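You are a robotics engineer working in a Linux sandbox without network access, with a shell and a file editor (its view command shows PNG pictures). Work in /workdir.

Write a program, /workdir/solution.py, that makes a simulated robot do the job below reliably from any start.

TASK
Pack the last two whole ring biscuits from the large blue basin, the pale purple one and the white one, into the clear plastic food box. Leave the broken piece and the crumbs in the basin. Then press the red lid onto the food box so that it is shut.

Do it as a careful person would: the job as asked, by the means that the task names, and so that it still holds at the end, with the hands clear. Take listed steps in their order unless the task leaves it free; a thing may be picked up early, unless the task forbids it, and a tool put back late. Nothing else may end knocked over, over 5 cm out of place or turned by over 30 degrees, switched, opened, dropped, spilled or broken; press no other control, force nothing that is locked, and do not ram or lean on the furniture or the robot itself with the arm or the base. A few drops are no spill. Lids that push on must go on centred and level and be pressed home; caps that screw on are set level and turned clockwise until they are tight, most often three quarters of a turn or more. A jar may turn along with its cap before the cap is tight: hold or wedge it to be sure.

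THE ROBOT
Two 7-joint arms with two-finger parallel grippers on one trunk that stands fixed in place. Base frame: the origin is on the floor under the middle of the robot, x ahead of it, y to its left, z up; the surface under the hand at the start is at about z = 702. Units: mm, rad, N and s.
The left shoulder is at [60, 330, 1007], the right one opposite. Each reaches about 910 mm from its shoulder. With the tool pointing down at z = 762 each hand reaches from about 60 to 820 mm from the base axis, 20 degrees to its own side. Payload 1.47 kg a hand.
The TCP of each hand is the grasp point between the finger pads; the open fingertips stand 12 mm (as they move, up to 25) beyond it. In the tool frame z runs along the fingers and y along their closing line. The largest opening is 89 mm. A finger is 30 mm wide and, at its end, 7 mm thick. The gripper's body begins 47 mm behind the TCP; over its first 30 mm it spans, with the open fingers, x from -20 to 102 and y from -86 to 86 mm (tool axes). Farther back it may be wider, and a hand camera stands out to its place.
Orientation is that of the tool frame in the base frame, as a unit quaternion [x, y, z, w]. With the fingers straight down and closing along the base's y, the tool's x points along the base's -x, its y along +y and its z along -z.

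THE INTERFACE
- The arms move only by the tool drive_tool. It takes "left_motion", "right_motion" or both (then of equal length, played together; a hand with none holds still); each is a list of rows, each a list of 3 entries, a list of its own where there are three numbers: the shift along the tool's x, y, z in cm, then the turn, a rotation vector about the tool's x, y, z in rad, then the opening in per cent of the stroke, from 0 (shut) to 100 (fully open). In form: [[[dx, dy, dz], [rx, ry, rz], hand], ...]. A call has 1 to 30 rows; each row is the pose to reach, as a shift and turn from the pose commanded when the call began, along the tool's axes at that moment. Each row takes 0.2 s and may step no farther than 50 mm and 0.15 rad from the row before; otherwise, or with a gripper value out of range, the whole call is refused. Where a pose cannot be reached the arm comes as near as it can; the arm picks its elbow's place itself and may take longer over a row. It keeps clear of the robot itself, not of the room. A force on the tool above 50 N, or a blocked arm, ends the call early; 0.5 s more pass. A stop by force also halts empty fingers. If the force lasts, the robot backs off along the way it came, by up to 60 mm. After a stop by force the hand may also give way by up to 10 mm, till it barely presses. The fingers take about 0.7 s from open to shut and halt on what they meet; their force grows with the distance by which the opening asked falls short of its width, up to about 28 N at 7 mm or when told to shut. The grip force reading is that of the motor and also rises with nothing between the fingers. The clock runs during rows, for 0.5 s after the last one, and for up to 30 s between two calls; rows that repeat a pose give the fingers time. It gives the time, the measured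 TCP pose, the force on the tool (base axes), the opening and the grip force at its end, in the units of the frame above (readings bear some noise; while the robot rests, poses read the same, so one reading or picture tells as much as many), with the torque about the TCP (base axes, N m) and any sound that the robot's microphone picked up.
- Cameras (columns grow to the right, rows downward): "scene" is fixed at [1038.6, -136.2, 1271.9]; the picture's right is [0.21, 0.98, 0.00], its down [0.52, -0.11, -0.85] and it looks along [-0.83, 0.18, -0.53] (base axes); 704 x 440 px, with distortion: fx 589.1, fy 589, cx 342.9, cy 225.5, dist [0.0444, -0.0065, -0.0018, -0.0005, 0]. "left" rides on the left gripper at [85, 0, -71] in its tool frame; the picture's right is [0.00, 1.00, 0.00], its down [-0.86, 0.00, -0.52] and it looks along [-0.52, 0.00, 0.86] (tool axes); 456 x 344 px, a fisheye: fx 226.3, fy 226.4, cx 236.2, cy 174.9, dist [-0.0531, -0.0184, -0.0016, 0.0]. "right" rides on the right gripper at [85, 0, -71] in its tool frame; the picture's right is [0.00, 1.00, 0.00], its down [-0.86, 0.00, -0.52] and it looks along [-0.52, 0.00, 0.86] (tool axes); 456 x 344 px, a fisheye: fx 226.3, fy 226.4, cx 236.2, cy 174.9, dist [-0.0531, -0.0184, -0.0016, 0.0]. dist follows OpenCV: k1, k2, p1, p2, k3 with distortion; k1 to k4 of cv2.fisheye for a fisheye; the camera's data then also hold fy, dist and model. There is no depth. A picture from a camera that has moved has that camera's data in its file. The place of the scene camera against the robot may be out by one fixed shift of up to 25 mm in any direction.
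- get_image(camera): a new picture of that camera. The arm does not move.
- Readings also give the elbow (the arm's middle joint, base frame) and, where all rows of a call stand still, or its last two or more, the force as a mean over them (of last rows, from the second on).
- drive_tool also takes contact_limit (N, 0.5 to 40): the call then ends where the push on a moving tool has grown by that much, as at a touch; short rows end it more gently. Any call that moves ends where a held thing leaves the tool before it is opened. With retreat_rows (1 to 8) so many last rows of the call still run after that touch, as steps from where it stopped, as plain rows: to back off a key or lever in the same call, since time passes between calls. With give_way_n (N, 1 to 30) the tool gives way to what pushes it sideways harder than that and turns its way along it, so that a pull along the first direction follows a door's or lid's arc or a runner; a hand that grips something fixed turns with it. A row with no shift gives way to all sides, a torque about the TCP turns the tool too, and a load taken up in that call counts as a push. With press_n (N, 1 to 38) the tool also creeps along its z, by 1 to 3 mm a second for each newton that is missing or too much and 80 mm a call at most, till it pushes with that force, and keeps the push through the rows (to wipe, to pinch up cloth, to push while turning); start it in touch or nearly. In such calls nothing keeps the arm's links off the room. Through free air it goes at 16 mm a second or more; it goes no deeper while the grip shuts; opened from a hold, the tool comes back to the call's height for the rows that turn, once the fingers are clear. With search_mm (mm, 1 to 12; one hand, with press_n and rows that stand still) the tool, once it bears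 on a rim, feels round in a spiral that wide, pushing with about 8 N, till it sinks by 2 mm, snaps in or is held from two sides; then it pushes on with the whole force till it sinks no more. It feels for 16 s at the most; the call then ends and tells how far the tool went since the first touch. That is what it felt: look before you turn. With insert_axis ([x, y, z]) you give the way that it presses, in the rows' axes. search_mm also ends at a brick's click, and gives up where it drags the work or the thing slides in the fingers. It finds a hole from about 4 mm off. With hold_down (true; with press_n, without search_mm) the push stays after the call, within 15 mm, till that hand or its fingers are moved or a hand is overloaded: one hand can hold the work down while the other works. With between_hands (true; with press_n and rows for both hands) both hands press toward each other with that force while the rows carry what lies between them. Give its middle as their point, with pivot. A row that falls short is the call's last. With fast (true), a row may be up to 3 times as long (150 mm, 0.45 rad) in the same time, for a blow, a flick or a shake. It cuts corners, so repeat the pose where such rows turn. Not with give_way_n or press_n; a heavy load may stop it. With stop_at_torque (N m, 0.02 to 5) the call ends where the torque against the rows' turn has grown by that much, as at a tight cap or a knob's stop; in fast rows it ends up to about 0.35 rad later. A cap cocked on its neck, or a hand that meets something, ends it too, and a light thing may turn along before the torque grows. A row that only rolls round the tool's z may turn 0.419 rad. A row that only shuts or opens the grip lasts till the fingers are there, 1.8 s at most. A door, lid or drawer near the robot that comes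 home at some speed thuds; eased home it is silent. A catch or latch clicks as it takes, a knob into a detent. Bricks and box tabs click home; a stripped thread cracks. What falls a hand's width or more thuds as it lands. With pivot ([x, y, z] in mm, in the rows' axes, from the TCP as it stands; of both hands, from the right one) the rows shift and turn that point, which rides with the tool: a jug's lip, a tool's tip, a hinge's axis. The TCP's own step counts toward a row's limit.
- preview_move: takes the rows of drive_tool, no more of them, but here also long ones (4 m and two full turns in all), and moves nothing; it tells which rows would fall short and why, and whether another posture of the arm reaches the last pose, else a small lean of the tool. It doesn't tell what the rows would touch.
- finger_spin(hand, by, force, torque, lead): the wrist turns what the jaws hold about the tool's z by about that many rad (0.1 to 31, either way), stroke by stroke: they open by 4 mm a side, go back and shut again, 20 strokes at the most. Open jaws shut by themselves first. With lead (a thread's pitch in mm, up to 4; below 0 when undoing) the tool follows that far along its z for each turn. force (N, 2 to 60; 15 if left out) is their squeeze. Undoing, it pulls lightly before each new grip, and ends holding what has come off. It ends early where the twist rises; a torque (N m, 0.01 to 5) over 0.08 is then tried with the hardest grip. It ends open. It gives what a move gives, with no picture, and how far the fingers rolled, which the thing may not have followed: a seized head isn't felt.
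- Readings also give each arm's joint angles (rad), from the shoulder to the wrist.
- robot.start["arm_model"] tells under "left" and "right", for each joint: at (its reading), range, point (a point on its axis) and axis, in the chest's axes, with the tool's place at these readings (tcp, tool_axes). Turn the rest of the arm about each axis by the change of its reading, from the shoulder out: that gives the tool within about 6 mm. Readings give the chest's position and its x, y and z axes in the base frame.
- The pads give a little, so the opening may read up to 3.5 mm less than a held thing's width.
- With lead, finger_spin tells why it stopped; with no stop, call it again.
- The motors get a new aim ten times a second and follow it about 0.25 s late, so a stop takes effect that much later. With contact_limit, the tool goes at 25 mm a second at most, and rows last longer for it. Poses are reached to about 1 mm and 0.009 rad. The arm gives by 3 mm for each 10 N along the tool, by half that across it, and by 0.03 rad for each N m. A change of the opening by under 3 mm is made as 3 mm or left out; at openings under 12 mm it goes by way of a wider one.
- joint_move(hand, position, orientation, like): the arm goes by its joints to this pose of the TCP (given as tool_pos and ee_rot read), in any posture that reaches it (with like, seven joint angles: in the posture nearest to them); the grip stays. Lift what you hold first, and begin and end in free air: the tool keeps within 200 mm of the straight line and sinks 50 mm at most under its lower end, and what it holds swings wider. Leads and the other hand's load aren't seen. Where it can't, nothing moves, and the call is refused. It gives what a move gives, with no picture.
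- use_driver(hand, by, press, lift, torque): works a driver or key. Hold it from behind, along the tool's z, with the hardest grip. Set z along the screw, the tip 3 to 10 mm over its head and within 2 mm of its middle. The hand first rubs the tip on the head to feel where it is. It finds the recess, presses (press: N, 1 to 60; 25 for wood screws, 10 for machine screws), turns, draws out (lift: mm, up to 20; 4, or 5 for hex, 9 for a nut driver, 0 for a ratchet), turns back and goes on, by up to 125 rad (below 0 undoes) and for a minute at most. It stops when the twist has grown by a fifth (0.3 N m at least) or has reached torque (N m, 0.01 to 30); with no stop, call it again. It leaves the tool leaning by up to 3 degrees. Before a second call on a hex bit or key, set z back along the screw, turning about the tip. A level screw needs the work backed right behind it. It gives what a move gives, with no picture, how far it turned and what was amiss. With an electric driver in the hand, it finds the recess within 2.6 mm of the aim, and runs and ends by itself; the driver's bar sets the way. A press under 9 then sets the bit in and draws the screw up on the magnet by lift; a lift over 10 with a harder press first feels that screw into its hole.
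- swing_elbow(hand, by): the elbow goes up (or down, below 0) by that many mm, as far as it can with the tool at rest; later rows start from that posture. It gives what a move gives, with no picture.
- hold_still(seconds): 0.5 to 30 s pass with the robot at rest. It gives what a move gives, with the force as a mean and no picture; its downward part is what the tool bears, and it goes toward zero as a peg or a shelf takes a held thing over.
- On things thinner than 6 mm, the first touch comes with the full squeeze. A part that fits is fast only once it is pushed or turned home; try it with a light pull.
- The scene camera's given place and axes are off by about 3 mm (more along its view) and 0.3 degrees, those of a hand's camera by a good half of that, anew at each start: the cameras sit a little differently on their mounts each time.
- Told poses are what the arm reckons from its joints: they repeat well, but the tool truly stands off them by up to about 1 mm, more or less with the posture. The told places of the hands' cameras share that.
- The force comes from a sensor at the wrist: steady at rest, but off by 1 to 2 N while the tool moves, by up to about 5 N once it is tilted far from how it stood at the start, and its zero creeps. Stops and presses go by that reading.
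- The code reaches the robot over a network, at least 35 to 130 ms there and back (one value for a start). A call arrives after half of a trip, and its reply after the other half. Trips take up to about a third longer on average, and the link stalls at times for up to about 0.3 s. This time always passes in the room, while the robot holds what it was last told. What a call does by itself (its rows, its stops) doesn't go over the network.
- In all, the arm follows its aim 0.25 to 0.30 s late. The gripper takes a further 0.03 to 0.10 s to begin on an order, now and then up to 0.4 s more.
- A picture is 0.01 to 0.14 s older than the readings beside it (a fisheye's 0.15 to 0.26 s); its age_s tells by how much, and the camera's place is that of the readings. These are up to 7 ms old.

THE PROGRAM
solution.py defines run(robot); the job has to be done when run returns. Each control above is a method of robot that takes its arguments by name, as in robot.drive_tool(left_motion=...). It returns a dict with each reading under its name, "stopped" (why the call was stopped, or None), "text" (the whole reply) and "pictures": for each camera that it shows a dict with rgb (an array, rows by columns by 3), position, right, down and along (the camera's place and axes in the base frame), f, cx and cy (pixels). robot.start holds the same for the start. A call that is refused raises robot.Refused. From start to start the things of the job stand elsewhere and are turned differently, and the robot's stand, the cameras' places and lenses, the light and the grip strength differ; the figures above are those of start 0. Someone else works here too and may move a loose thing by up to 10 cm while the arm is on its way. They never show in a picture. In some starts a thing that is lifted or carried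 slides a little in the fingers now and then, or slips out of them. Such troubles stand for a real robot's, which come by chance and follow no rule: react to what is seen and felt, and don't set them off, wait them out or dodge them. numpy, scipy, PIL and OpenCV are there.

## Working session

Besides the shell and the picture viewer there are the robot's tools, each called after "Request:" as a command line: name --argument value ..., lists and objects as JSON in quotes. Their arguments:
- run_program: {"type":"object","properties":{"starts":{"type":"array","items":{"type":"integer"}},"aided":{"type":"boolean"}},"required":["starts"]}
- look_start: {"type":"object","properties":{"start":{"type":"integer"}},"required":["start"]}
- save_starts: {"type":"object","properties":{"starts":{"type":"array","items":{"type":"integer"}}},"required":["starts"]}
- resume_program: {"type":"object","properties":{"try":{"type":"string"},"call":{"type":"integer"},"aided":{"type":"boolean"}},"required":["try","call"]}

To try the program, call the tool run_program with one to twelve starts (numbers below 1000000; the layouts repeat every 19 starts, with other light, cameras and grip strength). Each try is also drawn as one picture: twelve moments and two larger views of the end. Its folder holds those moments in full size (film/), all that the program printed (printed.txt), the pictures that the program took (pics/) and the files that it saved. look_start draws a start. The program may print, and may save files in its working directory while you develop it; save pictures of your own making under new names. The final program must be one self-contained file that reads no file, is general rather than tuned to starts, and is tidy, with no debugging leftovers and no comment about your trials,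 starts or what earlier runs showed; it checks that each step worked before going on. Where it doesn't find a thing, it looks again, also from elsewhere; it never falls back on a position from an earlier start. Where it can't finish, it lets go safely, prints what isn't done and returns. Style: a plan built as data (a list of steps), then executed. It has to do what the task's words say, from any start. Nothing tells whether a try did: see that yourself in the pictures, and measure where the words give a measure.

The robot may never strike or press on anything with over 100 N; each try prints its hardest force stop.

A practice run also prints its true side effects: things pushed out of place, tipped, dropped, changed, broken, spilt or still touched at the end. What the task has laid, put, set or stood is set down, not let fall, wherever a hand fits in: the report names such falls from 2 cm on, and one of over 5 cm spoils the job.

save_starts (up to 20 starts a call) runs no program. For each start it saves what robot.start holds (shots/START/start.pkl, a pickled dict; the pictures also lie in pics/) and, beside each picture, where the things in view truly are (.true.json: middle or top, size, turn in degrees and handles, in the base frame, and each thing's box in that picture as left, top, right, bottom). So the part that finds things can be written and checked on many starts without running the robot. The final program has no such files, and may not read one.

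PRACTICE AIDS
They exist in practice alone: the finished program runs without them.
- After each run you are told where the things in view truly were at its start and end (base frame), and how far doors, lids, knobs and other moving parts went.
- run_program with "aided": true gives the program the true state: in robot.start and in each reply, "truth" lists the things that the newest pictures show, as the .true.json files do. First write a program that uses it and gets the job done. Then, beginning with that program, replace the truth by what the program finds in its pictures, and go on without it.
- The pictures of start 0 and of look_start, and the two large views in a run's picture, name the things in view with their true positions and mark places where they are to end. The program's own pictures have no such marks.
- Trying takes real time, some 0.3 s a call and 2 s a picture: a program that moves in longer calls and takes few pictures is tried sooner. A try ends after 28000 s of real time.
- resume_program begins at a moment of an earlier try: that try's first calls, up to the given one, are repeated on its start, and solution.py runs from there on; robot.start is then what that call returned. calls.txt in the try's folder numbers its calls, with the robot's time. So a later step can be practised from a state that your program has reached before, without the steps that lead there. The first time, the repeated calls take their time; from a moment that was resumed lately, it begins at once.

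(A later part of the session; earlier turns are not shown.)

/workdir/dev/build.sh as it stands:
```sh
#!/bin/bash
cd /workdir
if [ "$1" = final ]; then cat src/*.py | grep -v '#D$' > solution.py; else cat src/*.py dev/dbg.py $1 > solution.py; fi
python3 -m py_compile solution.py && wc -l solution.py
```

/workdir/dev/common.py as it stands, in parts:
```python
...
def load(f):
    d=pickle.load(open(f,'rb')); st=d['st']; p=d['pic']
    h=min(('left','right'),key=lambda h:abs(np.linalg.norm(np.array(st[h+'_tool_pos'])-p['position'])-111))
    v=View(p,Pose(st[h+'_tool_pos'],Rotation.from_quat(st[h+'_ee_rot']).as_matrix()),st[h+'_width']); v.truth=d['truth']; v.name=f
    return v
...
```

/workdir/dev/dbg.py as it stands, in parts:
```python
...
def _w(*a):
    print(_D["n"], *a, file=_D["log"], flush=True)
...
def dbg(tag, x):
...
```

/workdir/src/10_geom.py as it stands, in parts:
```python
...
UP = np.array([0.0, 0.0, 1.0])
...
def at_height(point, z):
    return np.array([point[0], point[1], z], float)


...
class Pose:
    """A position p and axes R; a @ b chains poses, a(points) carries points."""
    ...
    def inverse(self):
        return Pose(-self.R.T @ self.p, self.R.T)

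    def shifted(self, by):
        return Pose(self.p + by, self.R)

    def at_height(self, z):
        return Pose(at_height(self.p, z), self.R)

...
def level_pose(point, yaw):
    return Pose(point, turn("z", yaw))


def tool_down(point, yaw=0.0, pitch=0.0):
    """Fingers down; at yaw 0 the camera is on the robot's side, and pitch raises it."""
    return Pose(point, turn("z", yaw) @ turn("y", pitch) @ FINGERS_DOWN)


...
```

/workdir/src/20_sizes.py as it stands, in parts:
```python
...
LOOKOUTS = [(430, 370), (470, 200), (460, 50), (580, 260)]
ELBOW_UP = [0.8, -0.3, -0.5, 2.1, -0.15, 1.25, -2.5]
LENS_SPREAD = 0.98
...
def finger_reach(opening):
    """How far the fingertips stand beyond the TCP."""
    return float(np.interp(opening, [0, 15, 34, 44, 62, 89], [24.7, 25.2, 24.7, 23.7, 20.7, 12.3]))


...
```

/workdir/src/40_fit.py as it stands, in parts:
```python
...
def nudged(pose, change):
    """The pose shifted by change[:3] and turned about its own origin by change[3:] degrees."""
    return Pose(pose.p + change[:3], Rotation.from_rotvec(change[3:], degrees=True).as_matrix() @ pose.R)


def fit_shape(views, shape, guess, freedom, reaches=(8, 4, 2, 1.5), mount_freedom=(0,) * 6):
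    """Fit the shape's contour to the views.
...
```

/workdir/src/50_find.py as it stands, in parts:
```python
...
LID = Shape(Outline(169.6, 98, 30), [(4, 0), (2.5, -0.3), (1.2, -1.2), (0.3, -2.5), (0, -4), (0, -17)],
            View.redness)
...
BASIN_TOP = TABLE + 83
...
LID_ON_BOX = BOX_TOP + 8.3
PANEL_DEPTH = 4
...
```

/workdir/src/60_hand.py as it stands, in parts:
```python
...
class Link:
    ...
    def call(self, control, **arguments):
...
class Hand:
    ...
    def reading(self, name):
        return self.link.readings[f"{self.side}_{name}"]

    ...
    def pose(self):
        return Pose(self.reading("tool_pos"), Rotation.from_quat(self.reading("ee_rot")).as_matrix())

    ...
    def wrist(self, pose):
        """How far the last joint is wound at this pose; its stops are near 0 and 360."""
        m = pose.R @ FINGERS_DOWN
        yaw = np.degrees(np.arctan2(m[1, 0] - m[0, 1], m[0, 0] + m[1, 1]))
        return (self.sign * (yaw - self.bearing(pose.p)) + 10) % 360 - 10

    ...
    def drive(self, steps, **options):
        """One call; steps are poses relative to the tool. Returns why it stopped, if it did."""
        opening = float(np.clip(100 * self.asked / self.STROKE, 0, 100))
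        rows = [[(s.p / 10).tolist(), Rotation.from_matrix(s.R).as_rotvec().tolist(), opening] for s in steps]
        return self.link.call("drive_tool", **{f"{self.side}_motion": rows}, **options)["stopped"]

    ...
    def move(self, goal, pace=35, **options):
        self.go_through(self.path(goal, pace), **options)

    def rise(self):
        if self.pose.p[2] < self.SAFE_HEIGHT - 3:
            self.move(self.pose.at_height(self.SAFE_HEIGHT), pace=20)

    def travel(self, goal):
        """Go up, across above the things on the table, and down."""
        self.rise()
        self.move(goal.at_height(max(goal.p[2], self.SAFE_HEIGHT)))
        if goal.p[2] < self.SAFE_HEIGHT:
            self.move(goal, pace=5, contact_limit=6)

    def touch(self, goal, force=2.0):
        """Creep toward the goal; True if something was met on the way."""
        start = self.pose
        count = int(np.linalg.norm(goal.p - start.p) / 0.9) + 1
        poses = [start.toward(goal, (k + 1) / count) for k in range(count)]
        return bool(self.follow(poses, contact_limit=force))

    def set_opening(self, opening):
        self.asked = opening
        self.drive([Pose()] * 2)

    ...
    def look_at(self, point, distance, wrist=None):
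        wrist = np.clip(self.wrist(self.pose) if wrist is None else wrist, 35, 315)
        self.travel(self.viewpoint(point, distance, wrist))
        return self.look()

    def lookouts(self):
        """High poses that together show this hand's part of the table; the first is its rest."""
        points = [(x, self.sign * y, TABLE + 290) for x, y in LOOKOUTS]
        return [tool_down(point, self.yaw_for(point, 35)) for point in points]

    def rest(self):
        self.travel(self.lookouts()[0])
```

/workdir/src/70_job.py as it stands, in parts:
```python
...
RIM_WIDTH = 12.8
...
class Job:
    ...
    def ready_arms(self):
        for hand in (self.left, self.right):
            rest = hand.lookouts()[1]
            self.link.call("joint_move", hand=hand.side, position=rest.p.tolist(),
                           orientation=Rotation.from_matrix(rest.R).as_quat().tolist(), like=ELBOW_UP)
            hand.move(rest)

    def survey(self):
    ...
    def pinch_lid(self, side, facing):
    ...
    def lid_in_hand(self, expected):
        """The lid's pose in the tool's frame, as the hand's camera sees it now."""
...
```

```bash
cd /workdir && ls runs/010_start6 | head -80; cat runs/010_start6/log.txt; tail -20 runs/010_start6/calls.txt | cut -c1-400
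```

```text
calls.txt
film
film.png
log.txt
pics
printed.txt
solution.py
v006.pkl
v008.pkl
v011.pkl
v015.pkl
v018.pkl
v021.pkl
v025.pkl
v028.pkl
v031.pkl
v034.pkl
v037.pkl
v040.pkl
v044.pkl
v054.pkl
v062.pkl
v065.pkl
v068.pkl
v071.pkl
v075.pkl
v085.pkl
v093.pkl
v097.pkl
v100.pkl
v103.pkl
v107.pkl
v114.pkl
v117.pkl
v121.pkl
v126.pkl
0 STEP bring the arms into their working posture [0.0]
4 STEP find the basin, the lid and the box [10.3]
11 STEP calibrate the right camera [16.1]
15 box [429.4 98.2 761.4] yaw -6.2 tilt 0.0 s0.89 v1.00  | T [432 98 732] -6 t0
18 box [431.6 101.5 761.8] yaw -6.3 tilt 0.0 s0.96 v1.00  | T [432 98 732] -6 t0
21 box [435.8 100.1 761.9] yaw -6.2 tilt 0.0 s0.87 v1.00  | T [432 98 732] -6 t0
21 box [432.8 98.4 763.0] yaw -6.2 tilt 0.0 s0.92 v1.00 mount [-0.1 2.9 0.4] [-0.19 0.01 0.01] | T [432 98 732] -6 t0
21 STEP calibrate the left camera [33.3]
25 box [430.4 99.4 758.8] yaw -6.0 tilt 0.0 s0.96 v1.00  | T [432 98 732] -6 t0
28 box [432.6 99.0 759.4] yaw -6.0 tilt 0.0 s0.99 v1.00  | T [432 98 732] -6 t0
31 box [432.7 97.3 759.1] yaw -6.4 tilt 0.0 s0.95 v1.00  | T [432 98 732] -6 t0
31 box [431.3 98.0 763.0] yaw -6.1 tilt 0.0 s0.96 v1.00 mount [0.7 0.8 -4.0] [-0.08 0.12 0.05] | T [432 98 732] -6 t0
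31 STEP pack the first ring biscuit [56.0]
34 box [431.3 98.0 763.2] yaw -6.4 tilt 0.0 s0.94 v1.00  | T [432 98 732] -6 t0
34 packed | T [595 260 712] -90 t0 | T [535 250 711] -90 t0
40 rings [534.0 251.0] s0.68 p1.00 [595.9 259.8] s0.47 p1.08 | T [595 260 712] -90 t0 | T [535 250 711] -90 t0
40 grip [7.5] [8.0] [0.0] [27.5]
44 rings [596.1 259.9] s0.51 p1.08 | T [595 260 712] -90 t0 | T [535 250 711] -90 t0
46 floor [-0.2 -0.4 -3.1]
48 squeeze [32.2] [33.2] [2.4]
50 squeeze [31.4] [33.2] [3.8]
54 box [431.5 98.5 762.8] yaw -6.3 tilt 0.0 | T [432 98 732] -6 t0
57 set [-0.4 0.2 -1.2] [3.7]
62 box [431.4 98.2 763.1] yaw -6.1 tilt 0.0 s0.94 v1.00  | T [432 98 732] -6 t0
62 packed [455.0 96.7] s0.30 p1.07 | T [455 95 713] -25 t0 | T [535 250 711] -90 t0
62 STEP pack the second ring biscuit [111.9]
65 box [431.3 98.0 763.1] yaw -6.1 tilt 0.0 s0.96 v1.00  | T [432 98 732] -6 t0
65 packed [454.9 96.6] s0.31 p1.07 | T [455 95 713] -25 t0 | T [535 250 711] -90 t0
71 rings [533.7 251.2] s0.67 p1.00 | T [455 95 713] -25 t0 | T [535 250 711] -90 t0
71 grip [5.5] [8.0] [10.0] [89.3]
75 rings [533.9 252.0] s0.60 p1.00 | T [455 95 713] -25 t0 | T [535 250 711] -90 t0
77 floor [0.4 0.5 -3.3]
79 squeeze [32.2] [32.8] [1.6]
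81 squeeze [31.2] [32.8] [4.6]
85 box [431.5 98.5 762.8] yaw -6.2 tilt 0.0 | T [432 98 732] -6 t0
88 set [-0.4 -0.2 -1.4] [4.8]
93 box [431.4 98.1 762.9] yaw -6.1 tilt 0.0 s0.99 v1.00  | T [432 98 732] -6 t0
93 packed [407.7 99.6] s0.39 p0.99 [456.5 96.0] s0.33 p1.07 | T [456 95 713] -25 t0 | T [409 98 712] -85 t0
93 STEP lay the lid on the box [166.1]
100 lid [550.5 -129.5 731.2] yaw -90.2 tilt 0.9 s1.00 v1.00  | T [550 -130 720] -90 t0
103 box [432.4 98.3 762.6] yaw -6.2 tilt 0.0 s0.90 v1.00  | T [432 98 732] -6 t0
107 lid [550.8 -129.0 731.0] yaw -90.1 tilt 0.7 s0.98 v0.85  | T [550 -130 720] -90 t0
111 pinch [-2.6] [12.8] [28.0]
114 lid [434.9 98.1 798.2] yaw -6.3 tilt 0.6 s1.00 v0.71  | T [435 97 788] -6 t1
117 lid [432.7 98.1 794.6] yaw -6.4 tilt 0.3 s0.99 v0.71  | T [432 97 784] -6 t1
118 aim [0.5 0.5 23.1] yaw -0.2 tilt 0.2 
119 down [-0.2 -0.4 2.0] yaw 0.3 tilt 0.2 
121 lid [432.4 98.0 773.5] yaw -5.9 tilt 0.2 s1.00 v0.70  | T [432 97 763] -6 t0
121 down [-0.0 -0.4 2.6] yaw 0.3 tilt 0.2 
123 STEP press the lid shut [218.3]
127 STEP take the hands away [222.1]
110 197.2 s drive_tool
111 198.5 s drive_tool
112 203.7 s drive_tool
113 204.8 s hold_still
114 204.9 s get_image
115 206.2 s drive_tool
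116 207.3 s hold_still
117 207.4 s get_image
118 208.5 s drive_tool
119 214.4 s drive_tool
120 215.5 s hold_still
121 215.6 s get_image
122 216.9 s drive_tool
123 218.3 s drive_tool
124 220.0 s drive_tool
125 221.1 s hold_still
126 221.2 s get_image
127 222.1 s drive_tool
128 223.1 s drive_tool
129 227.8 s drive_tool
```

View /workdir/start0/pics/000_scene.png

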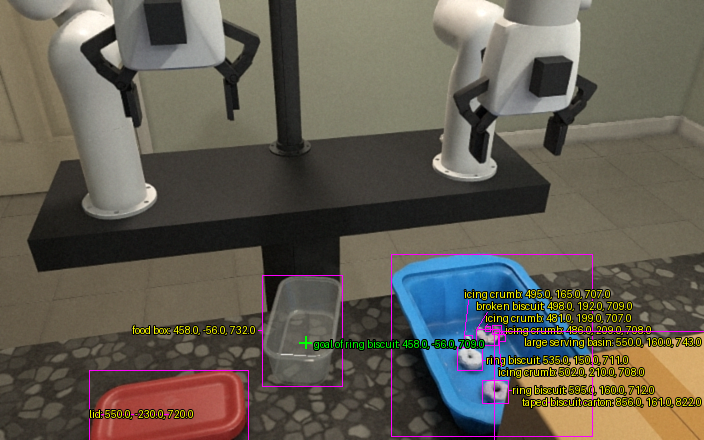

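```bash
cd /workdir && cat > dev/x_short.py <<'EOF'

def run(robot):
    robot.start.setdefault("arm_model", {"left": {"point": [[60,330,1007]]}, "right": {"point": [[60,-330,1007]]}})
    job = Job(robot)
    h = job.right
    print(h.pose.p, h.wrist(h.pose), h.reading("joint angles"), job.left.pose.p)
    r = robot.preview_move(right_motion=[[[0, 5, 0], [0, 0, 0], 100]])
    print(r["text"]); print({k: v for k, v in r.items() if k not in ("text", "pictures")})
    r = robot.preview_move(right_motion=[[[0, -5, 0], [0, 0, 0], 100]])
    print(r["text"])
EOF
dev/build.sh dev/x_short.py
```

```text
1019 solution.py
```

Request:
resume_program --try "010_start6" --call 126 --aided true

```text
start 6: the program ran to its end; ended at 221 s after 2 calls; force stops 0; side effects: none; picture: runs/011_start6/film.png
truly, at the start (base frame, mm): ring biscuit middle [595.0, 260.0, 712.0], turned -90.0 degrees; food box middle [432.0, 98.0, 732.0], turned -6.0 degrees; ring biscuit middle [535.0, 250.0, 711.0], turned -90.0 degrees; large serving basin middle [550.0, 260.0, 743.0], turned -90.0 degrees; icing crumb middle [486.0, 310.0, 708.0], turned -92.0 degrees; icing crumb middle [502.0, 310.0, 708.0], turned -93.0 degrees; broken biscuit middle [498.0, 292.0, 709.0], turned -92.0 degrees; icing crumb middle [495.0, 265.0, 707.0], turned -92.0 degrees; lid middle [550.0, -130.0, 720.0], turned -90.0 degrees; taped biscuit carton middle [856.0, 261.0, 822.0], turned -88.0 degrees
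truly, at the end (base frame, mm): ring biscuit middle [456.0, 95.0, 713.0], turned -25.0 degrees; food box middle [432.0, 98.0, 732.0], turned -6.0 degrees; ring biscuit middle [408.0, 97.0, 712.0], turned -85.0 degrees; lid middle [432.0, 97.0, 763.0], turned -6.0 degrees; large serving basin middle [550.0, 260.0, 743.0], turned -90.0 degrees; icing crumb middle [495.0, 265.0, 707.0], turned -92.0 degrees; broken biscuit middle [498.0, 292.0, 709.0], turned -92.0 degrees; icing crumb middle [486.0, 310.0, 708.0], turned -92.0 degrees; icing crumb middle [502.0, 310.0, 708.0], turned -93.0 degrees; taped biscuit carton middle [856.0, 261.0, 822.0], turned -88.0 degrees
[451.8  97.3 899.2] 50.689385981962616 [3.04, -0.939, -1.794, 1.614, -0.934, 1.361, -1.716] [430.2 370.3 990.7]
right hand would fall short: row 1 (row 1: joint 1 at its end (1 is at the shoulder); short by 39.0 mm and 0.0 rad; another posture of the arm reaches the last pose)
{'stopped': None, 'right hand would fall short': 'row 1 (row 1: joint 1 at its end (1 is at the shoulder); short by 39.0 mm and 0.0 rad; another posture of the arm reaches the last pose)', 'truth': [{'name': 'ring biscuit', 'centre': [456.0, 95.0, 713.0], 'size': [34.0, 34.0, 14.0], 'yaw': -25.0, 'tilt': 0, 'foot_top_z': [706.0, 720.0]}, {'name': 'food box', 'centre': [432.0, 98.0, 732.0], 'size': [162.0, 90.0, 61.0], 'yaw': -6.0, 'tilt': 0, 'foot_top_z': [702.0, 763.0]}, {'name': 'ring biscuit', 'centre': [408.0, 97.0, 712.0], 'size': [34.0, 34.0, 13.0], 'yaw': -85.0, 'tilt': 0, 'foot_top_z': [706.0, 719.0]}, {'name': 'lid', 'centre': [432.0, 97.0, 763.0], 'size': [170.0, 98.0, 17.0], 'yaw': -6.0, 'tilt': 0, 'foot_top_z': [754.0, 771.0]}, {'name': 'large serving basin', 'centre': [550.0, 260.0, 743.0], 'size': [191.0, 291.0, 83.0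], 'yaw': -90.0, 'tilt': 0, 'foot_top_z': [702.0, 785.0]}, {'name': 'icing crumb', 'centre': [495.0, 265.0, 707.0], 'size': [7.0, 14.0, 4.0], 'yaw': -92.0, 'tilt': 0, 'foot_top_z': [705.0, 709.0]}, {'name': 'broken biscuit', 'centre': [498.0, 292.0, 709.0], 'size': [29.0, 26.0, 8.0], 'yaw': -92.0, 'tilt': 1, 'foot_top_z': [704.0, 713.0]}, {'name': 'icing crumb', 'centre': [486.0, 310.0, 708.0], 'size': [11.0, 18.0, 7.0], 'yaw': -92.0, 'tilt': 0, 'foot_top_z': [705.0, 712.0]}, {'name': 'icing crumb', 'centre': [502.0, 310.0, 708.0], 'size': [9.0, 9.0, 6.0], 'yaw': -93.0, 'tilt': 0, 'foot_top_z': [705.0, 711.0]}, {'name': 'taped biscuit carton', 'centre': [856.0, 261.0, 822.0], 'size': [185.0, 205.0, 229.0], 'yaw': -88.0, 'tilt': 0, 'foot_top_z': [708.0, 937.0]}]}
every row is in reach
```

```bash
cd /workdir && cat > dev/j.py <<'EOF'
import pickle,glob,sys,numpy as np
for f in sorted(glob.glob(sys.argv[1]+'/v*.pkl')):
    st=pickle.load(open(f,'rb'))['st']
    print(f[-7:-4],*[ (h[0],np.round(st[h+'_tool_pos']).astype(int).tolist(),np.round(st[h+'_joint angles'],2).tolist(), np.round(st[h+'_elbow']).astype(int).tolist()) for h in sys.argv[2:]])
EOF
python3 dev/j.py runs/010_start6 right | awk 'NR<8 || NR>21'; python3 dev/j.py runs/010_start6 left | awk 'NR>5 && NR<22'
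python3 -c "
import pickle
st=pickle.load(open('shots/0/start.pkl','rb'))
for h in ('left','right'):
  print(h)
  for k,v in st['arm_model'][h].items(): print(k,v)
print(st.keys())"
```

```text
006 ('r', [470, -200, 992], [0.8, -0.16, -0.46, 2.12, -0.08, 1.17, -2.47], [76, -347, 1304])
008 ('r', [470, -200, 992], [0.8, -0.16, -0.46, 2.12, -0.08, 1.17, -2.47], [76, -347, 1304])
011 ('r', [470, -200, 992], [0.8, -0.16, -0.46, 2.12, -0.08, 1.17, -2.47], [76, -347, 1304])
015 ('r', [463, 101, 854], [0.99, 0.52, -0.21, 1.67, 0.13, 0.96, -2.47], [174, -176, 1235])
018 ('r', [440, 68, 850], [1.22, 0.43, -0.46, 1.87, 0.25, 0.89, -1.27], [139, -182, 1253])
021 ('r', [405, 84, 851], [1.48, 0.45, -0.67, 1.91, 0.34, 0.9, 0.05], [108, -169, 1253])
025 ('r', [431, -371, 989], [1.17, -0.77, -1.01, 2.27, -0.64, 1.39, -1.97], [30, -517, 1237])
097 ('r', [561, -134, 858], [2.53, -0.72, -1.96, 1.87, -0.76, 1.09, -2.05], [259, -410, 1213])
100 ('r', [577, -85, 858], [2.71, -0.81, -2.01, 1.71, -0.79, 1.15, -2.01], [286, -382, 1193])
103 ('r', [464, 96, 852], [3.06, -1.01, -1.86, 1.62, -1.0, 1.31, -1.72], [320, -300, 1150])
107 ('r', [501, -130, 774], [2.46, -0.68, -2.03, 2.27, -1.25, 0.69, -0.24], [246, -420, 1221])
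114 ('r', [428, 50, 815], [2.68, -1.01, -1.79, 2.09, -1.15, 0.89, -1.57], [311, -397, 1153])
117 ('r', [427, 50, 812], [2.68, -1.02, -1.8, 2.09, -1.14, 0.89, -1.57], [312, -397, 1151])
121 ('r', [426, 50, 790], [2.72, -1.04, -1.85, 2.08, -1.19, 0.87, -1.56], [317, -391, 1143])
126 ('r', [452, 97, 899], [3.04, -0.94, -1.79, 1.61, -0.93, 1.36, -1.72], [307, -304, 1171])
021 ('l', [430, 369, 992], [0.55, -0.42, -0.57, 2.31, -0.24, 1.2, -2.32], [9, 395, 1293])
025 ('l', [406, 110, 850], [0.53, -0.01, 0.04, 2.42, -0.0, 0.74, 0.29], [102, 303, 1300])
028 ('l', [431, 132, 848], [0.48, 0.02, 0.01, 2.39, 0.0, 0.73, -1.12], [112, 302, 1299])
031 ('l', [464, 106, 849], [0.42, 0.14, 0.09, 2.24, -0.02, 0.76, -2.39], [143, 288, 1290])
034 ('l', [464, 104, 848], [0.42, 0.15, 0.1, 2.23, -0.03, 0.76, -2.43], [145, 287, 1289])
037 ('l', [549, 257, 973], [0.21, 0.08, -0.07, 1.93, 0.01, 1.13, -2.45], [135, 318, 1295])
040 ('l', [558, 270, 846], [0.29, 0.27, -0.18, 2.08, 0.06, 0.8, -2.16], [185, 302, 1276])
044 ('l', [596, 260, 772], [0.19, 0.51, -0.06, 1.95, 0.04, 0.68, -2.69], [246, 298, 1237])
054 ('l', [454, 95, 830], [0.6, 0.17, -0.06, 2.26, 0.01, 0.71, -1.15], [146, 275, 1287])
062 ('l', [436, 130, 851], [0.6, 0.03, -0.12, 2.37, 0.01, 0.74, -1.23], [114, 301, 1298])
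065 ('l', [438, 130, 853], [0.6, 0.04, -0.11, 2.35, 0.0, 0.76, -1.29], [115, 299, 1298])
068 ('l', [548, 260, 974], [0.39, 0.07, -0.26, 1.94, 0.03, 1.13, -2.47], [132, 315, 1296])
071 ('l', [560, 271, 846], [0.37, 0.27, -0.26, 2.08, 0.1, 0.8, -2.19], [184, 296, 1276])
075 ('l', [534, 252, 776], [0.36, 0.37, -0.26, 2.18, 0.45, 0.65, -1.99], [208, 288, 1262])
085 ('l', [408, 102, 830], [0.61, 0.02, -0.08, 2.48, 0.3, 0.59, -1.39], [109, 301, 1299])
093 ('l', [434, 130, 852], [0.63, 0.03, -0.14, 2.37, 0.0, 0.75, -1.17], [113, 300, 1298])
left
at [1.44513, -0.43441, -1.02503, 2.22425, -0.39916, 1.18211, -2.51938]
range [[-3.05433, 3.05433], [-2.02458, 2.05949], [-3.05433, 3.05433], [-0.05236, 3.15905], [-3.05433, 3.05433], [-1.65806, 3.10669], [-3.05433, 3.05433]]
point [[60.0, 330.0, 0.0], [60.0, 330.0, 0.0], [44.5, 452.3, 265.8], [92.2, 433.4, 277.3], [389.3, 257.3, 213.9], [389.3, 257.3, 213.9], [451.1, 213.0, 117.0]]
axis [[0.0, 0.0, -1.0], [0.9921, 0.1254, 0.0], [0.0528, -0.4175, -0.9071], [0.4178, 0.8343, -0.3597], [-0.7522, 0.5397, 0.378], [0.583, 0.8125, 0.0001], [-0.0009, 0.0005, 1.0]]
slides [False, False, False, False, False, False, False]
tcp [451.2, 212.9, -32.8]
tool_axes [[-1.0, 0.0002, -0.0009], [0.0002, 1.0, -0.0005], [0.0009, -0.0005, -1.0]]
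right
at [1.47411, -0.45466, -0.88017, 2.07572, -0.35291, 1.37898, -2.42356]
range [[-3.05433, 3.05433], [-2.02458, 2.05949], [-3.05433, 3.05433], [-0.05236, 3.15905], [-3.05433, 3.05433], [-1.65806, 3.10669], [-3.05433, 3.05433]]
point [[60.0, -330.0, 0.0], [60.0, -330.0, 0.0], [47.6, -458.1, 263.2], [90.8, -432.1, 277.9], [372.3, -222.3, 284.3], [372.3, -222.3, 284.3], [429.7, -172.4, 187.4]]
axis [[0.0, 0.0, 1.0], [-0.9953, 0.0966, 0.0], [-0.0424, -0.4371, 0.8984], [-0.5672, 0.7508, 0.3385], [0.7403, 0.6449, -0.1899], [-0.657, 0.7539, -0.001], [0.0013, -0.0002, -1.0]]
slides [False, False, False, False, False, False, False]
tcp [429.9, -172.4, 37.6]
tool_axes [[-1.0, 0.0013, -0.0013], [0.0013, 1.0, -0.0002], [0.0013, -0.0002, -1.0]]
dict_keys(['stopped', 'text', 'time_s', 'left_tool_pos', 'left_ee_rot', 'left_contact_force', 'left_wrist_torque', 'left_width', 'left_grip_force', 'left_joint angles', 'left_elbow', 'right_tool_pos', 'right_ee_rot', 'right_contact_force', 'right_wrist_torque', 'right_width', 'right_grip_force', 'right_joint angles', 'right_elbow', 'chest position', 'chest axes', 'pictures', 'arm_model'])
```

```bash
cd /workdir && python3 - <<'EOF'
import re
p='src/60_hand.py'; s=open(p).read()
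s=s.replace('''    def rest(self):
        self.travel(self.lookouts()[0])
''','''    def straighten(self, pose):
        """Take up the working posture, elbow up, at a pose in free air."""
        self.link.call("joint_move", hand=self.side, position=pose.p.tolist(),
                       orientation=Rotation.from_matrix(pose.R).as_quat().tolist(), like=ELBOW_UP)

    def rest(self):
        pose = self.lookouts()[0]
        if np.linalg.norm(self.pose.p - pose.p) > 6:
            self.travel(pose)
            self.straighten(pose)
''')
open(p,'w').write(s)
p='src/70_job.py'; s=open(p).read()
s=s.replace('''            rest = hand.lookouts()[1]
            self.link.call("joint_move", hand=hand.side, position=rest.p.tolist(),
                           orientation=Rotation.from_matrix(rest.R).as_quat().tolist(), like=ELBOW_UP)
            hand.move(rest)
''','''            hand.straighten(hand.lookouts()[1])
''')
open(p,'w').write(s)
p='src/20_sizes.py'; s=open(p).read()
s=s.replace("ELBOW_UP = [0.8, -0.3, -0.5, 2.1, -0.15, 1.25, -2.5]","ELBOW_UP = [0.2, -0.2, 0.0, 2.2, 0.0, 1.2, -2.5]")
open(p,'w').write(s)
EOF
cat > dev/x_seat.py <<'EOF'

def tr(job, name="lid"):
    r = job.link.call("get_image", camera="scene")
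    t = {t["name"]: t for t in r["truth"]}
    return " ".join(f"{n} {t[n]['centre']} y{t[n]['yaw']} t{t[n]['tilt']}" for n in ("lid", "food box") if n in t)

def wiggle(job, radius, force):
    hand = job.right
    ks = np.arange(1, 29)
    rr = radius * np.minimum(np.minimum(ks / 16, 1), (28 - ks) / 3)
    hand.drive([Pose((r * np.cos(k * np.pi / 4), r * np.sin(k * np.pi / 4), 0)) for k, r in zip(ks, rr)], press_n=force)

def run(robot):
    robot.start.setdefault("arm_model", {"left": {"point": [[60,330,1007]]}, "right": {"point": [[60,-330,1007]]}})
    job = Job(robot)
    hand = job.right
    hand.asked = 0
    hand.mount = nudged(Pose(), np.array([-0.1, 2.9, 0.4, -0.19, 0.01, 0.01]))
    job.box = level_pose((432.4, 98.3, 763), -6.2)
    job.basin = level_pose((550, 260, BASIN_TOP), 0)
    held = hand.pose.inverse() @ level_pose((432.9, 98.8, 794.4), -6.4)
    seat = job.box.at_height(LID_ON_BOX)
    for n, (dx, dy, dyaw) in enumerate(OFFSETS):
        aim = seat @ level_pose((dx, dy, 0), dyaw)
        held = job.lid_in_hand(held)
        hand.move(aim.shifted(23 * UP) @ held.inverse(), pace=4, contact_limit=4)
        hand.touch(aim.shifted(-3 * UP) @ held.inverse())
        dbg(f"== {dx} {dy} {dyaw} down", seat.inverse() @ hand.pose @ held)
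        _w(tr(job))
        hand.set_opening(RIM_WIDTH + 8)
        hand.rise()
        _w("released", tr(job))
        hand.asked = 0
        above = tool_down(seat((0, 0, finger_reach(0) - PANEL_DEPTH)), seat.yaw)
        hand.travel(above.shifted(16 * UP))
        hand.touch(above.shifted(-12 * UP))
        dbg("touch", hand.pose.p)
        for radius in (3, 6):
            if hand.pose.p[2] < 793.5: break
            wiggle(job, radius, 3)
            dbg("wiggled", hand.pose.p)
            _w(tr(job))
        hand.rise()
        if n == len(OFFSETS) - 1: break
        hand.asked = hand.STROKE
        v = hand.look_at(seat.p, 170)
        f = fit_shape([v], LID, seat, (8, 8, 3, 5, 5, 4)); dbg("lid", f)
        job.lid = f.pose
        seat = level_pose(at_height(f.pose.p, LID_ON_BOX), f.pose.yaw)
        job.pinch_lid(-1, 0)
        held = hand.pose.inverse() @ job.lid
        hand.move(hand.pose.shifted(24 * UP), pace=4)
        _w("lifted", tr(job))
OFFSETS = [(0, 2, 0), (2, 0, 0), (0, -3, 0), (-2, 2, 0), (0, 0, 2)]
EOF
dev/build.sh dev/x_seat.py
```

```text
1068 solution.py
```

Request:
resume_program --try "010_start6" --call 118 --aided true

```text
start 6: the program ran to its end; ended at 393 s after 116 calls; force stops 0; side effects: none; picture: runs/012_start6/film.png
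truly, at the start (base frame, mm): ring biscuit middle [595.0, 260.0, 712.0], turned -90.0 degrees; food box middle [432.0, 98.0, 732.0], turned -6.0 degrees; ring biscuit middle [535.0, 250.0, 711.0], turned -90.0 degrees; large serving basin middle [550.0, 260.0, 743.0], turned -90.0 degrees; icing crumb middle [486.0, 310.0, 708.0], turned -92.0 degrees; icing crumb middle [502.0, 310.0, 708.0], turned -93.0 degrees; broken biscuit middle [498.0, 292.0, 709.0], turned -92.0 degrees; icing crumb middle [495.0, 265.0, 707.0], turned -92.0 degrees; lid middle [550.0, -130.0, 720.0], turned -90.0 degrees; taped biscuit carton middle [856.0, 261.0, 822.0], turned -88.0 degrees
truly, at the end (base frame, mm): ring biscuit middle [453.0, 95.0, 713.0], turned -20.0 degrees; food box middle [426.0, 94.0, 732.0], turned -2.0 degrees; ring biscuit middle [402.0, 95.0, 712.0], turned -83.0 degrees; lid middle [426.0, 94.0, 763.0], turned -2.0 degrees; icing crumb middle [495.0, 265.0, 707.0], turned -92.0 degrees; large serving basin middle [550.0, 260.0, 743.0], turned -90.0 degrees; broken biscuit middle [498.0, 292.0, 709.0], turned -92.0 degrees; icing crumb middle [486.0, 310.0, 708.0], turned -92.0 degrees; icing crumb middle [502.0, 310.0, 708.0], turned -93.0 degrees
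```

```bash
cd /workdir && d=$(ls -d runs/* | tail -1); cat $d/log.txt; tail -5 $d/printed.txt
```

```text
2 lid [432.7 99.0 794.6] yaw -6.4 tilt 0.4 s0.99 v0.70  | T [432 98 784] -6 t0
4 == 0 2 0 down [-0.1 1.8 11.4] yaw 0.3 tilt 0.0 
5 lid [432.0, 100.0, 772.0] y-6.0 t1 food box [432.0, 98.0, 732.0] y-6.0 t0
8 released lid [432.0, 101.0, 768.0] y-5.0 t9 food box [432.0, 98.0, 732.0] y-6.0 t0
11 touch [433.1 98.0 797.8]
12 wiggled [433.1 98.9 796.9]
13 lid [433.0, 99.0, 768.0] y-6.0 t9 food box [432.0, 96.0, 732.0] y-6.0 t0
14 wiggled [432.8 98.5 791.5]
15 lid [429.0, 96.0, 763.0] y-5.0 t0 food box [429.0, 96.0, 732.0] y-5.0 t0
16 HEARD snap
19 lid [428.3 95.9 773.0] yaw -4.9 tilt 0.6 s1.00 v1.00  | T [428 95 763] -5 t0
23 lid [428.5 96.7 772.9] yaw -4.3 tilt 0.6 s0.91 v0.85  | T [428 95 763] -5 t0
27 pinch [-2.4] [12.8] [28.0]
29 lifted lid [429.0, 96.0, 786.0] y-4.0 t0 food box [429.0, 96.0, 756.0] y-4.0 t0
31 lid [428.8 96.7 796.3] yaw -4.1 tilt 0.4 s0.98 v0.71  | T [429 96 786] -4 t0
33 == 2 0 0 down [2.0 -0.2 2.4] yaw 0.0 tilt 0.3 
34 lid [430.0, 95.0, 763.0] y-5.0 t1 food box [430.0, 96.0, 733.0] y-5.0 t1
37 released lid [429.0, 95.0, 763.0] y-4.0 t0 food box [429.0, 95.0, 732.0] y-4.0 t0
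40 touch [428.5 95.7 791.4]
44 lid [428.7 95.5 773.0] yaw -4.5 tilt 0.5 s1.00 v1.00  | T [429 95 763] -4 t0
48 lid [429.0 96.3 772.8] yaw -3.8 tilt 0.8 s0.95 v0.85  | T [429 95 763] -4 t0
52 pinch [-2.3] [12.8] [28.0]
54 lifted lid [429.0, 96.0, 787.0] y-3.0 t0 food box [429.0, 96.0, 757.0] y-4.0 t0
56 lid [428.6 96.6 797.2] yaw -3.5 tilt 0.7 s0.99 v0.71  | T [429 96 787] -3 t0
58 == 0 -3 0 down [0.1 -3.0 2.2] yaw -0.2 tilt 0.2 
59 lid [428.0, 92.0, 763.0] y-5.0 t0 food box [428.0, 92.0, 733.0] y-5.0 t0
62 released lid [428.0, 92.0, 763.0] y-4.0 t0 food box [428.0, 92.0, 732.0] y-5.0 t0
65 touch [429.0 95.5 791.4]
69 lid [428.1 92.1 773.0] yaw -4.6 tilt 0.6 s1.00 v1.00  | T [428 92 763] -4 t0
73 lid [428.4 92.5 772.8] yaw -4.0 tilt 0.7 s0.95 v0.85  | T [428 92 763] -4 t0
77 pinch [-1.9] [12.8] [27.8]
79 lifted lid [428.0, 92.0, 787.0] y-4.0 t0 food box [428.0, 92.0, 756.0] y-4.0 t0
81 lid [428.4 92.5 796.9] yaw -4.0 tilt 0.5 s0.98 v0.71  | T [428 92 787] -4 t0
83 == -2 2 0 down [-2.3 2.2 2.3] yaw 0.1 tilt 0.2 
84 lid [426.0, 93.0, 763.0] y-4.0 t1 food box [425.0, 94.0, 733.0] y-5.0 t1
87 released lid [425.0, 93.0, 763.0] y-4.0 t0 food box [425.0, 94.0, 732.0] y-4.0 t0
90 touch [428.3 92.7 791.6]
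94 lid [425.5 94.0 773.2] yaw -4.3 tilt 0.6 s1.00 v1.00  | T [425 94 763] -4 t0
98 lid [425.5 94.7 772.7] yaw -3.7 tilt 0.7 s0.89 v0.85  | T [425 94 763] -4 t0
102 pinch [-2.4] [12.8] [28.2]
104 lifted lid [425.0, 94.0, 786.0] y-3.0 t0 food box [425.0, 94.0, 756.0] y-4.0 t0
106 lid [424.8 94.6 797.0] yaw -3.6 tilt 0.6 s0.99 v0.71  | T [425 94 786] -3 t0
108 == 0 0 2 down [0.4 0.8 2.7] yaw 2.1 tilt 0.3 
109 lid [426.0, 94.0, 763.0] y-2.0 t1 food box [425.0, 95.0, 733.0] y-2.0 t1
112 released lid [426.0, 94.0, 763.0] y-2.0 t0 food box [426.0, 94.0, 732.0] y-2.0 t0
115 touch [425.3 94.0 791.5]
```

```bash
cd /workdir && tail -3 runs/012_start6/calls.txt; grep -n "" runs/012_start6/calls.txt | sed -n '1,3p;130,136p'; cat > dev/x_press.py <<'EOF'

def tr(job, name="lid"):
    r = job.link.call("get_image", camera="scene")
    t = {t["name"]: t for t in r["truth"]}
    return " ".join(f"{n} {t[n]}" for n in ("lid",) if n in t)

def run(robot):
    robot.start.setdefault("arm_model", {"left": {"point": [[60,330,1007]]}, "right": {"point": [[60,-330,1007]]}})
    job = Job(robot)
    hand = job.right
    hand.asked = 0
    seat = level_pose((426, 94, LID_ON_BOX), -2)
    for x, force in ((0, 10), (0, 22), (0, 34), (50, 25), (-50, 25)):
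        above = tool_down(seat((x, 0, finger_reach(0) - PANEL_DEPTH)), seat.yaw)
        hand.travel(above.shifted(8 * UP))
        hand.touch(above.shifted(-12 * UP))
        dbg(f"== {x} {force} touch", hand.pose.p)
        hand.drive([Pose()] * 12, press_n=force)
        dbg("pressed", (hand.pose.p, hand.reading("contact_force")))
        _w(tr(job))
        hand.drive([Pose((0, 0, -4 * k)) for k in range(1, 7)])
        _w(tr(job))
    hand.rise()
EOF
dev/build.sh dev/x_press.py
```

```text
232 386.1 s drive_tool
233 391.1 s drive_tool
234 392.5 s drive_tool
1:1 6.8 s joint_move
2:2 7.8 s drive_tool
3:3 9.2 s joint_move
130:130 230.9 s drive_tool
131:131 231.0 s get_image
132:132 237.3 s drive_tool
133:133 237.4 s get_image
134:134 238.9 s drive_tool
135:135 240.1 s drive_tool
136:136 241.2 s hold_still
1037 solution.py
```

Request:
resume_program --try "012_start6" --call 234 --aided true

```text
start 6: the program ran to its end; ended at 458 s after 40 calls; force stops 0; side effects: none; picture: runs/013_start6/film.png
truly, at the start (base frame, mm): ring biscuit middle [595.0, 260.0, 712.0], turned -90.0 degrees; food box middle [432.0, 98.0, 732.0], turned -6.0 degrees; ring biscuit middle [535.0, 250.0, 711.0], turned -90.0 degrees; large serving basin middle [550.0, 260.0, 743.0], turned -90.0 degrees; icing crumb middle [486.0, 310.0, 708.0], turned -92.0 degrees; icing crumb middle [502.0, 310.0, 708.0], turned -93.0 degrees; broken biscuit middle [498.0, 292.0, 709.0], turned -92.0 degrees; icing crumb middle [495.0, 265.0, 707.0], turned -92.0 degrees; lid middle [550.0, -130.0, 720.0], turned -90.0 degrees; taped biscuit carton middle [856.0, 261.0, 822.0], turned -88.0 degrees
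truly, at the end (base frame, mm): food box middle [426.0, 98.0, 732.0], turned -2.0 degrees; lid middle [426.0, 97.0, 763.0], turned -2.0 degrees; icing crumb middle [495.0, 265.0, 707.0], turned -92.0 degrees; large serving basin middle [550.0, 260.0, 743.0], turned -90.0 degrees; broken biscuit middle [498.0, 292.0, 709.0], turned -92.0 degrees; icing crumb middle [486.0, 310.0, 708.0], turned -92.0 degrees; icing crumb middle [502.0, 310.0, 708.0], turned -93.0 degrees
```

```bash
cd /workdir && d=$(ls -d runs/* | tail -1); cat $d/log.txt | sed "s/'name': 'lid', //; s/'size': .170.0, 98.0, 17.0., //"; tail -5 $d/printed.txt; grep -o '"name": "goal[^}]*}' -r shots/0/pics/*.true.json start0/pics/*.json | head; python3 -c "
import json
d=json.load(open('shots/0/pics/000_scene.true.json')); print(d.keys()); print([ (k,v) for k,v in d.items() if k!='things']); print([t for t in d['things'] if t['name'] in ('lid','food box')])"
```

```text
3 == 0 10 touch [426.5 94.4 791.4]
4 pressed [426.8 95.2 791.2] [-0.1 -2.4 10.3]
5 lid {'centre': [426.0, 95.0, 763.0], 'yaw': -2.0, 'tilt': 0, 'foot_top_z': [754.0, 771.0]}
7 lid {'centre': [425.0, 94.0, 763.0], 'yaw': -2.0, 'tilt': 0, 'foot_top_z': [754.0, 771.0]}
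11 == 0 22 touch [425.8 94.7 791.4]
12 pressed [426.3 96.5 790.9] [-3.3 -6.1 22.1]
13 lid {'centre': [426.0, 96.0, 762.0], 'yaw': -2.0, 'tilt': 0, 'foot_top_z': [754.0, 771.0]}
15 lid {'centre': [426.0, 95.0, 763.0], 'yaw': -2.0, 'tilt': 0, 'foot_top_z': [754.0, 771.0]}
19 == 0 34 touch [426.3 93.5 791.5]
20 pressed [427.4 97.4 790.6] [-3.0 -10.5 35.4]
21 lid {'centre': [427.0, 99.0, 762.0], 'yaw': -2.0, 'tilt': 0, 'foot_top_z': [754.0, 771.0]}
23 lid {'centre': [425.0, 96.0, 763.0], 'yaw': -2.0, 'tilt': 0, 'foot_top_z': [754.0, 771.0]}
27 == 50 25 touch [476.0 92.8 791.4]
28 pressed [477.1 94.9 790.5] [-3.3 -6.7 24.5]
29 lid {'centre': [427.0, 98.0, 763.0], 'yaw': -2.0, 'tilt': 0, 'foot_top_z': [754.0, 771.0]}
31 lid {'centre': [426.0, 97.0, 763.0], 'yaw': -2.0, 'tilt': 0, 'foot_top_z': [754.0, 771.0]}
35 == -50 25 touch [375.7 96.2 791.5]
36 pressed [376.4 98.3 790.8] [-2.7 -6.9 25.0]
37 lid {'centre': [427.0, 99.0, 763.0], 'yaw': -2.0, 'tilt': 0, 'foot_top_z': [754.0, 771.0]}
39 lid {'centre': [426.0, 97.0, 763.0], 'yaw': -2.0, 'tilt': 0, 'foot_top_z': [754.0, 771.0]}
dict_keys(['time_s', 'things'])
[('time_s', 0.0)]
[{'name': 'food box', 'centre': [458.0, -56.0, 732.0], 'size': [162.0, 90.0, 61.0], 'yaw': -17.0, 'tilt': 0, 'foot_top_z': [702.0, 763.0], 'box': [262, 275, 342, 386]}, {'name': 'lid', 'centre': [550.0, -230.0, 720.0], 'size': [170.0, 98.0, 17.0], 'yaw': -90.0, 'tilt': 0, 'foot_top_z': [712.0, 729.0], 'box': [89, 370, 248, 454]}]
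```

```bash
cd /workdir && sed -i 's/seat = level_pose((426, 94, LID_ON_BOX), -2)/seat = level_pose((432, 98, LID_ON_BOX), -6)/; s/in ((0, 10), (0, 22), (0, 34), (50, 25), (-50, 25))/in ((0, 4), (0, 7), (0, 10), (0, 14), (0, 22))/' dev/x_press.py && dev/build.sh dev/x_press.py; grep -l -i snap runs/00*/printed.txt runs/00*/log.txt
```

```text
1037 solution.py
runs/008_start7/printed.txtgrep: runs/00*/log.txt: No such file or directory
```

Request:
resume_program --try "010_start6" --call 123 --aided true

```text
start 6: the program ran to its end; ended at 283 s after 40 calls; force stops 0; side effects: none; picture: runs/014_start6/film.png
truly, at the start (base frame, mm): ring biscuit middle [595.0, 260.0, 712.0], turned -90.0 degrees; food box middle [432.0, 98.0, 732.0], turned -6.0 degrees; ring biscuit middle [535.0, 250.0, 711.0], turned -90.0 degrees; large serving basin middle [550.0, 260.0, 743.0], turned -90.0 degrees; icing crumb middle [486.0, 310.0, 708.0], turned -92.0 degrees; icing crumb middle [502.0, 310.0, 708.0], turned -93.0 degrees; broken biscuit middle [498.0, 292.0, 709.0], turned -92.0 degrees; icing crumb middle [495.0, 265.0, 707.0], turned -92.0 degrees; lid middle [550.0, -130.0, 720.0], turned -90.0 degrees; taped biscuit carton middle [856.0, 261.0, 822.0], turned -88.0 degrees
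truly, at the end (base frame, mm): food box middle [433.0, 101.0, 732.0], turned -6.0 degrees; lid middle [433.0, 101.0, 763.0], turned -6.0 degrees; large serving basin middle [550.0, 260.0, 743.0], turned -90.0 degrees; icing crumb middle [495.0, 265.0, 707.0], turned -92.0 degrees; broken biscuit middle [498.0, 292.0, 709.0], turned -92.0 degrees; icing crumb middle [486.0, 310.0, 708.0], turned -92.0 degrees; icing crumb middle [502.0, 310.0, 708.0], turned -93.0 degrees
```

```bash
cd /workdir && d=$(ls -d runs/* | tail -1); cat $d/log.txt | sed "s/'name': 'lid', //; s/'size': .170.0, 98.0, 17.0., //"; tail -5 $d/printed.txt; for f in $(grep -l -i snap runs/00*/printed.txt runs/00*/log.txt); do echo $f; grep -i -B3 -A4 snap $f | cut -c1-220 | head -24; done
```

```text
3 == 0 4 touch [432.3 97.7 791.5]
4 pressed [432.3 98.1 791.3] [-0.9 -1.3 4.0]
5 lid {'centre': [432.0, 98.0, 762.0], 'yaw': -6.0, 'tilt': 0, 'foot_top_z': [754.0, 771.0]}
6 HEARD snap
7 lid {'centre': [432.0, 98.0, 763.0], 'yaw': -6.0, 'tilt': 0, 'foot_top_z': [754.0, 771.0]}
11 == 0 7 touch [432.7 98.1 791.6]
12 pressed [432.9 98.6 791.3] [-1.0 -2.2 6.9]
13 lid {'centre': [432.0, 99.0, 763.0], 'yaw': -6.0, 'tilt': 0, 'foot_top_z': [754.0, 771.0]}
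15 lid {'centre': [432.0, 98.0, 763.0], 'yaw': -6.0, 'tilt': 0, 'foot_top_z': [754.0, 771.0]}
19 == 0 10 touch [431.9 98.0 791.6]
20 pressed [432.3 98.8 791.4] [-1.8 -2.8 10.6]
21 lid {'centre': [433.0, 99.0, 763.0], 'yaw': -6.0, 'tilt': 0, 'foot_top_z': [754.0, 771.0]}
23 lid {'centre': [432.0, 99.0, 763.0], 'yaw': -6.0, 'tilt': 0, 'foot_top_z': [754.0, 771.0]}
27 == 0 14 touch [431.6 97.3 791.4]
28 pressed [432.3 98.9 791.2] [-0.8 -3.4 13.7]
29 lid {'centre': [433.0, 101.0, 763.0], 'yaw': -6.0, 'tilt': 0, 'foot_top_z': [754.0, 771.0]}
31 lid {'centre': [433.0, 100.0, 763.0], 'yaw': -6.0, 'tilt': 0, 'foot_top_z': [754.0, 771.0]}
35 == 0 22 touch [432.1 98.1 791.6]
36 pressed [432.9 99.9 790.9] [-2.2 -6.0 21.5]
37 lid {'centre': [434.0, 102.0, 762.0], 'yaw': -6.0, 'tilt': 0, 'foot_top_z': [754.0, 771.0]}
39 lid {'centre': [433.0, 101.0, 763.0], 'yaw': -6.0, 'tilt': 0, 'foot_top_z': [754.0, 771.0]}
runs/008_start7/printed.txt
    lid [484.0, 23.0, 762.0] 172.0 0 [754.0, 771.0]
8 [485.4, 23.3, 791.2] F [-0.9, -1.0, 7.3] T [-0.08, 0.07, 0.01] w 0.0 15.9 
    lid [485.0, 24.0, 762.0] 172.0 0 [754.0, 771.0]
14 [485.6, 23.8, 790.1] F [-3.9, -3.3, 14.8] T [-0.06, 0.14, 0.01] w 0.0 15.6 {'heard': 'snap'}
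    lid [485.0, 24.0, 761.0] 172.0 0 [753.0, 770.0]
20 [486.3, 24.2, 789.9] F [-5.0, -3.6, 21.3] T [-0.07, 0.18, 0.0] w 0.0 15.9 
    lid [486.0, 24.0, 761.0] 172.0 0 [753.0, 770.0]
28 [487.0, 24.5, 789.9] F [-5.7, -4.6, 27.9] T [-0.13, 0.25, 0.01] w 0.0 15.5 grep: runs/00*/log.txt: No such file or directory
```

```bash
cd /workdir && cut -c1-200 runs/008_start7/printed.txt | tail -32; grep -n "def run" -A40 runs/008_start7/solution.py | cut -c1-200
```

```text
    lid [483.0, 23.0, 780.0] 172.0 0 [771.0, 789.0]
 [491.5, 70.8, 800.9] F [0.1, -0.4, 0.0] T [0.09, 0.0, -0.01] w 12.9 21.9 
    lid [484.0, 23.0, 774.0] 172.0 1 [765.0, 783.0]
 [491.6, 70.6, 798.2] F [-0.2, 0.4, 0.9] T [0.04, -0.06, 0.02] w 12.9 21.4 
    lid [484.0, 23.0, 772.0] 172.0 1 [762.0, 781.0]
STOP stopped in row 4 (right hand): the force on the tool changed by as muc
 [491.8, 70.9, 798.1] F [-0.3, -0.4, 0.8] T [0.01, -0.11, -0.01] w 12.9 21.4 
    lid [484.0, 23.0, 772.0] 172.0 1 [762.0, 781.0]
    lid [484.0, 23.0, 763.0] 172.0 0 [754.0, 771.0]
    lid [484.0, 23.0, 763.0] 172.0 0 [754.0, 771.0]
    food box [484.0, 23.0, 732.0] -8.0 0 [702.0, 763.0]
STOP stopped in row 22 (right hand): the force on the tool changed by as mu
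touch [484.8, 22.8, 791.7] F [0.1, -0.2, 0.5] T [0.03, 0.02, 0.0] w 0.0 15.9 
4 [485.0, 23.2, 791.5] F [-0.2, -0.3, 3.8] T [0.01, 0.01, 0.0] w 0.0 16.5 
    lid [484.0, 23.0, 762.0] 172.0 0 [754.0, 771.0]
8 [485.4, 23.3, 791.2] F [-0.9, -1.0, 7.3] T [-0.08, 0.07, 0.01] w 0.0 15.9 
    lid [485.0, 24.0, 762.0] 172.0 0 [754.0, 771.0]
14 [485.6, 23.8, 790.1] F [-3.9, -3.3, 14.8] T [-0.06, 0.14, 0.01] w 0.0 15.6 {'heard': 'snap'}
    lid [485.0, 24.0, 761.0] 172.0 0 [753.0, 770.0]
20 [486.3, 24.2, 789.9] F [-5.0, -3.6, 21.3] T [-0.07, 0.18, 0.0] w 0.0 15.9 
    lid [486.0, 24.0, 761.0] 172.0 0 [753.0, 770.0]
28 [487.0, 24.5, 789.9] F [-5.7, -4.6, 27.9] T [-0.13, 0.25, 0.01] w 0.0 15.5 
    lid [486.0, 25.0, 761.0] 172.0 0 [753.0, 770.0]
36 [487.8, 25.4, 790.0] F [-6.7, -5.0, 34.4] T [-0.14, 0.34, 0.01] w 0.0 16.2 
    lid [487.0, 26.0, 761.0] 172.0 0 [753.0, 770.0]
 [482.7, 22.8, 790.4] F [2.7, 2.0, 8.0] T [0.03, 0.06, -0.03] w 0.0 16.0 
    lid [482.0, 23.0, 761.0] 172.0 0 [753.0, 770.0]
STOP stopped in row 3 (right hand): the force on the tool changed by as muc
touch [482.5, 22.3, 790.6] F [0.4, -0.9, 1.1] T [0.0, 0.15, 0.01] w 0.0 15.8 
 [483.6, 23.4, 880.0] F [-0.3, 0.4, -0.4] T [-0.04, -0.02, 0.0] w 0.0 18.3 
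    lid [482.0, 23.0, 761.0] 172.0 0 [753.0, 770.0]
[{'name': 'food box', 'centre': [482.0, 23.0, 732.0], 'size': [162.0, 90.0, 61.0], 'yaw': -8.0, 'tilt': 0, 'foot_top_z': [702.0, 763.0]}, {'name': 'lid', 'centre': [482.0, 23.0, 761.0], 'size': [170.0
65:def run(robot):
66-    b=B(robot)
67-    box=tr(b,'food box')[0]; bc=np.array(box['centre']); by=(box['yaw']+90)%180-90
68-    b.mv('left',[430,330,980],DOWN)
69-    t=tr(b,'lid')[0]
70-    R=grasp_lid(b,t); p=b.pose('right')[0]
71-    b.mv('right',p+80*up,R,step=8); t=tr(b,'lid')[0]; b.pic('right','l0')
72-    p=b.pose('right')[0]; d=(by-t['yaw'])%180-180; Y=Rz(d)
73-    off=Y@(p-t['centre']); R=Y@R
74-    q=bc+off; q[2]=p[2]
75-    b.mv('right',q,R,step=15,rstep=.08); b.mv('right',q-12*up,R);tr(b,'lid')
76-    for dz in (20,26,30,34,38,42,46):
77-        r=b.mv('right',q-dz*up,R,step=1,contact_limit=3); sh(b,'right'); tr(b,'lid')
78-        if r['stopped']: break
79-    b.mv('right',None,None,25,hold=2); tr(b,'lid')
80-    b.mv('right',q+20*up,R); tr(b,'lid');tr(b,'food box',cam='scene'); b.pic('scene','l3s')
81-    R=Rz(d-90)@DOWN
82-    b.mv('right',[bc[0],bc[1],815],R,0)
83-    b.mv('right',[bc[0],bc[1],780],R,0,step=1.2,contact_limit=2); sh(b,'right','touch')
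84-    for f in (4,8,14,20,28,36):
85-        b.take(robot.drive_tool(right_motion=[[[0,0,0],[0,0,0],0]]*10,press_n=f)); sh(b,'right',f); tr(b,'lid')
86-    b.mv('right',[bc[0],bc[1],805],R,0); sh(b,'right'); tr(b,'lid')
87-    b.mv('right',[bc[0],bc[1],780],R,0,step=1.2,contact_limit=2); sh(b,'right','touch')
88-    b.mv('right',[bc[0],bc[1],880],R,0); sh(b,'right'); tr(b,'lid'); b.pic('scene','l4s'); b.pic('right','l4')
89-    print([t for t in b.tr] if 0 else [t for t in robot.get_image(camera='scene')['truth'] if t['name'] in('lid','food box')])
```

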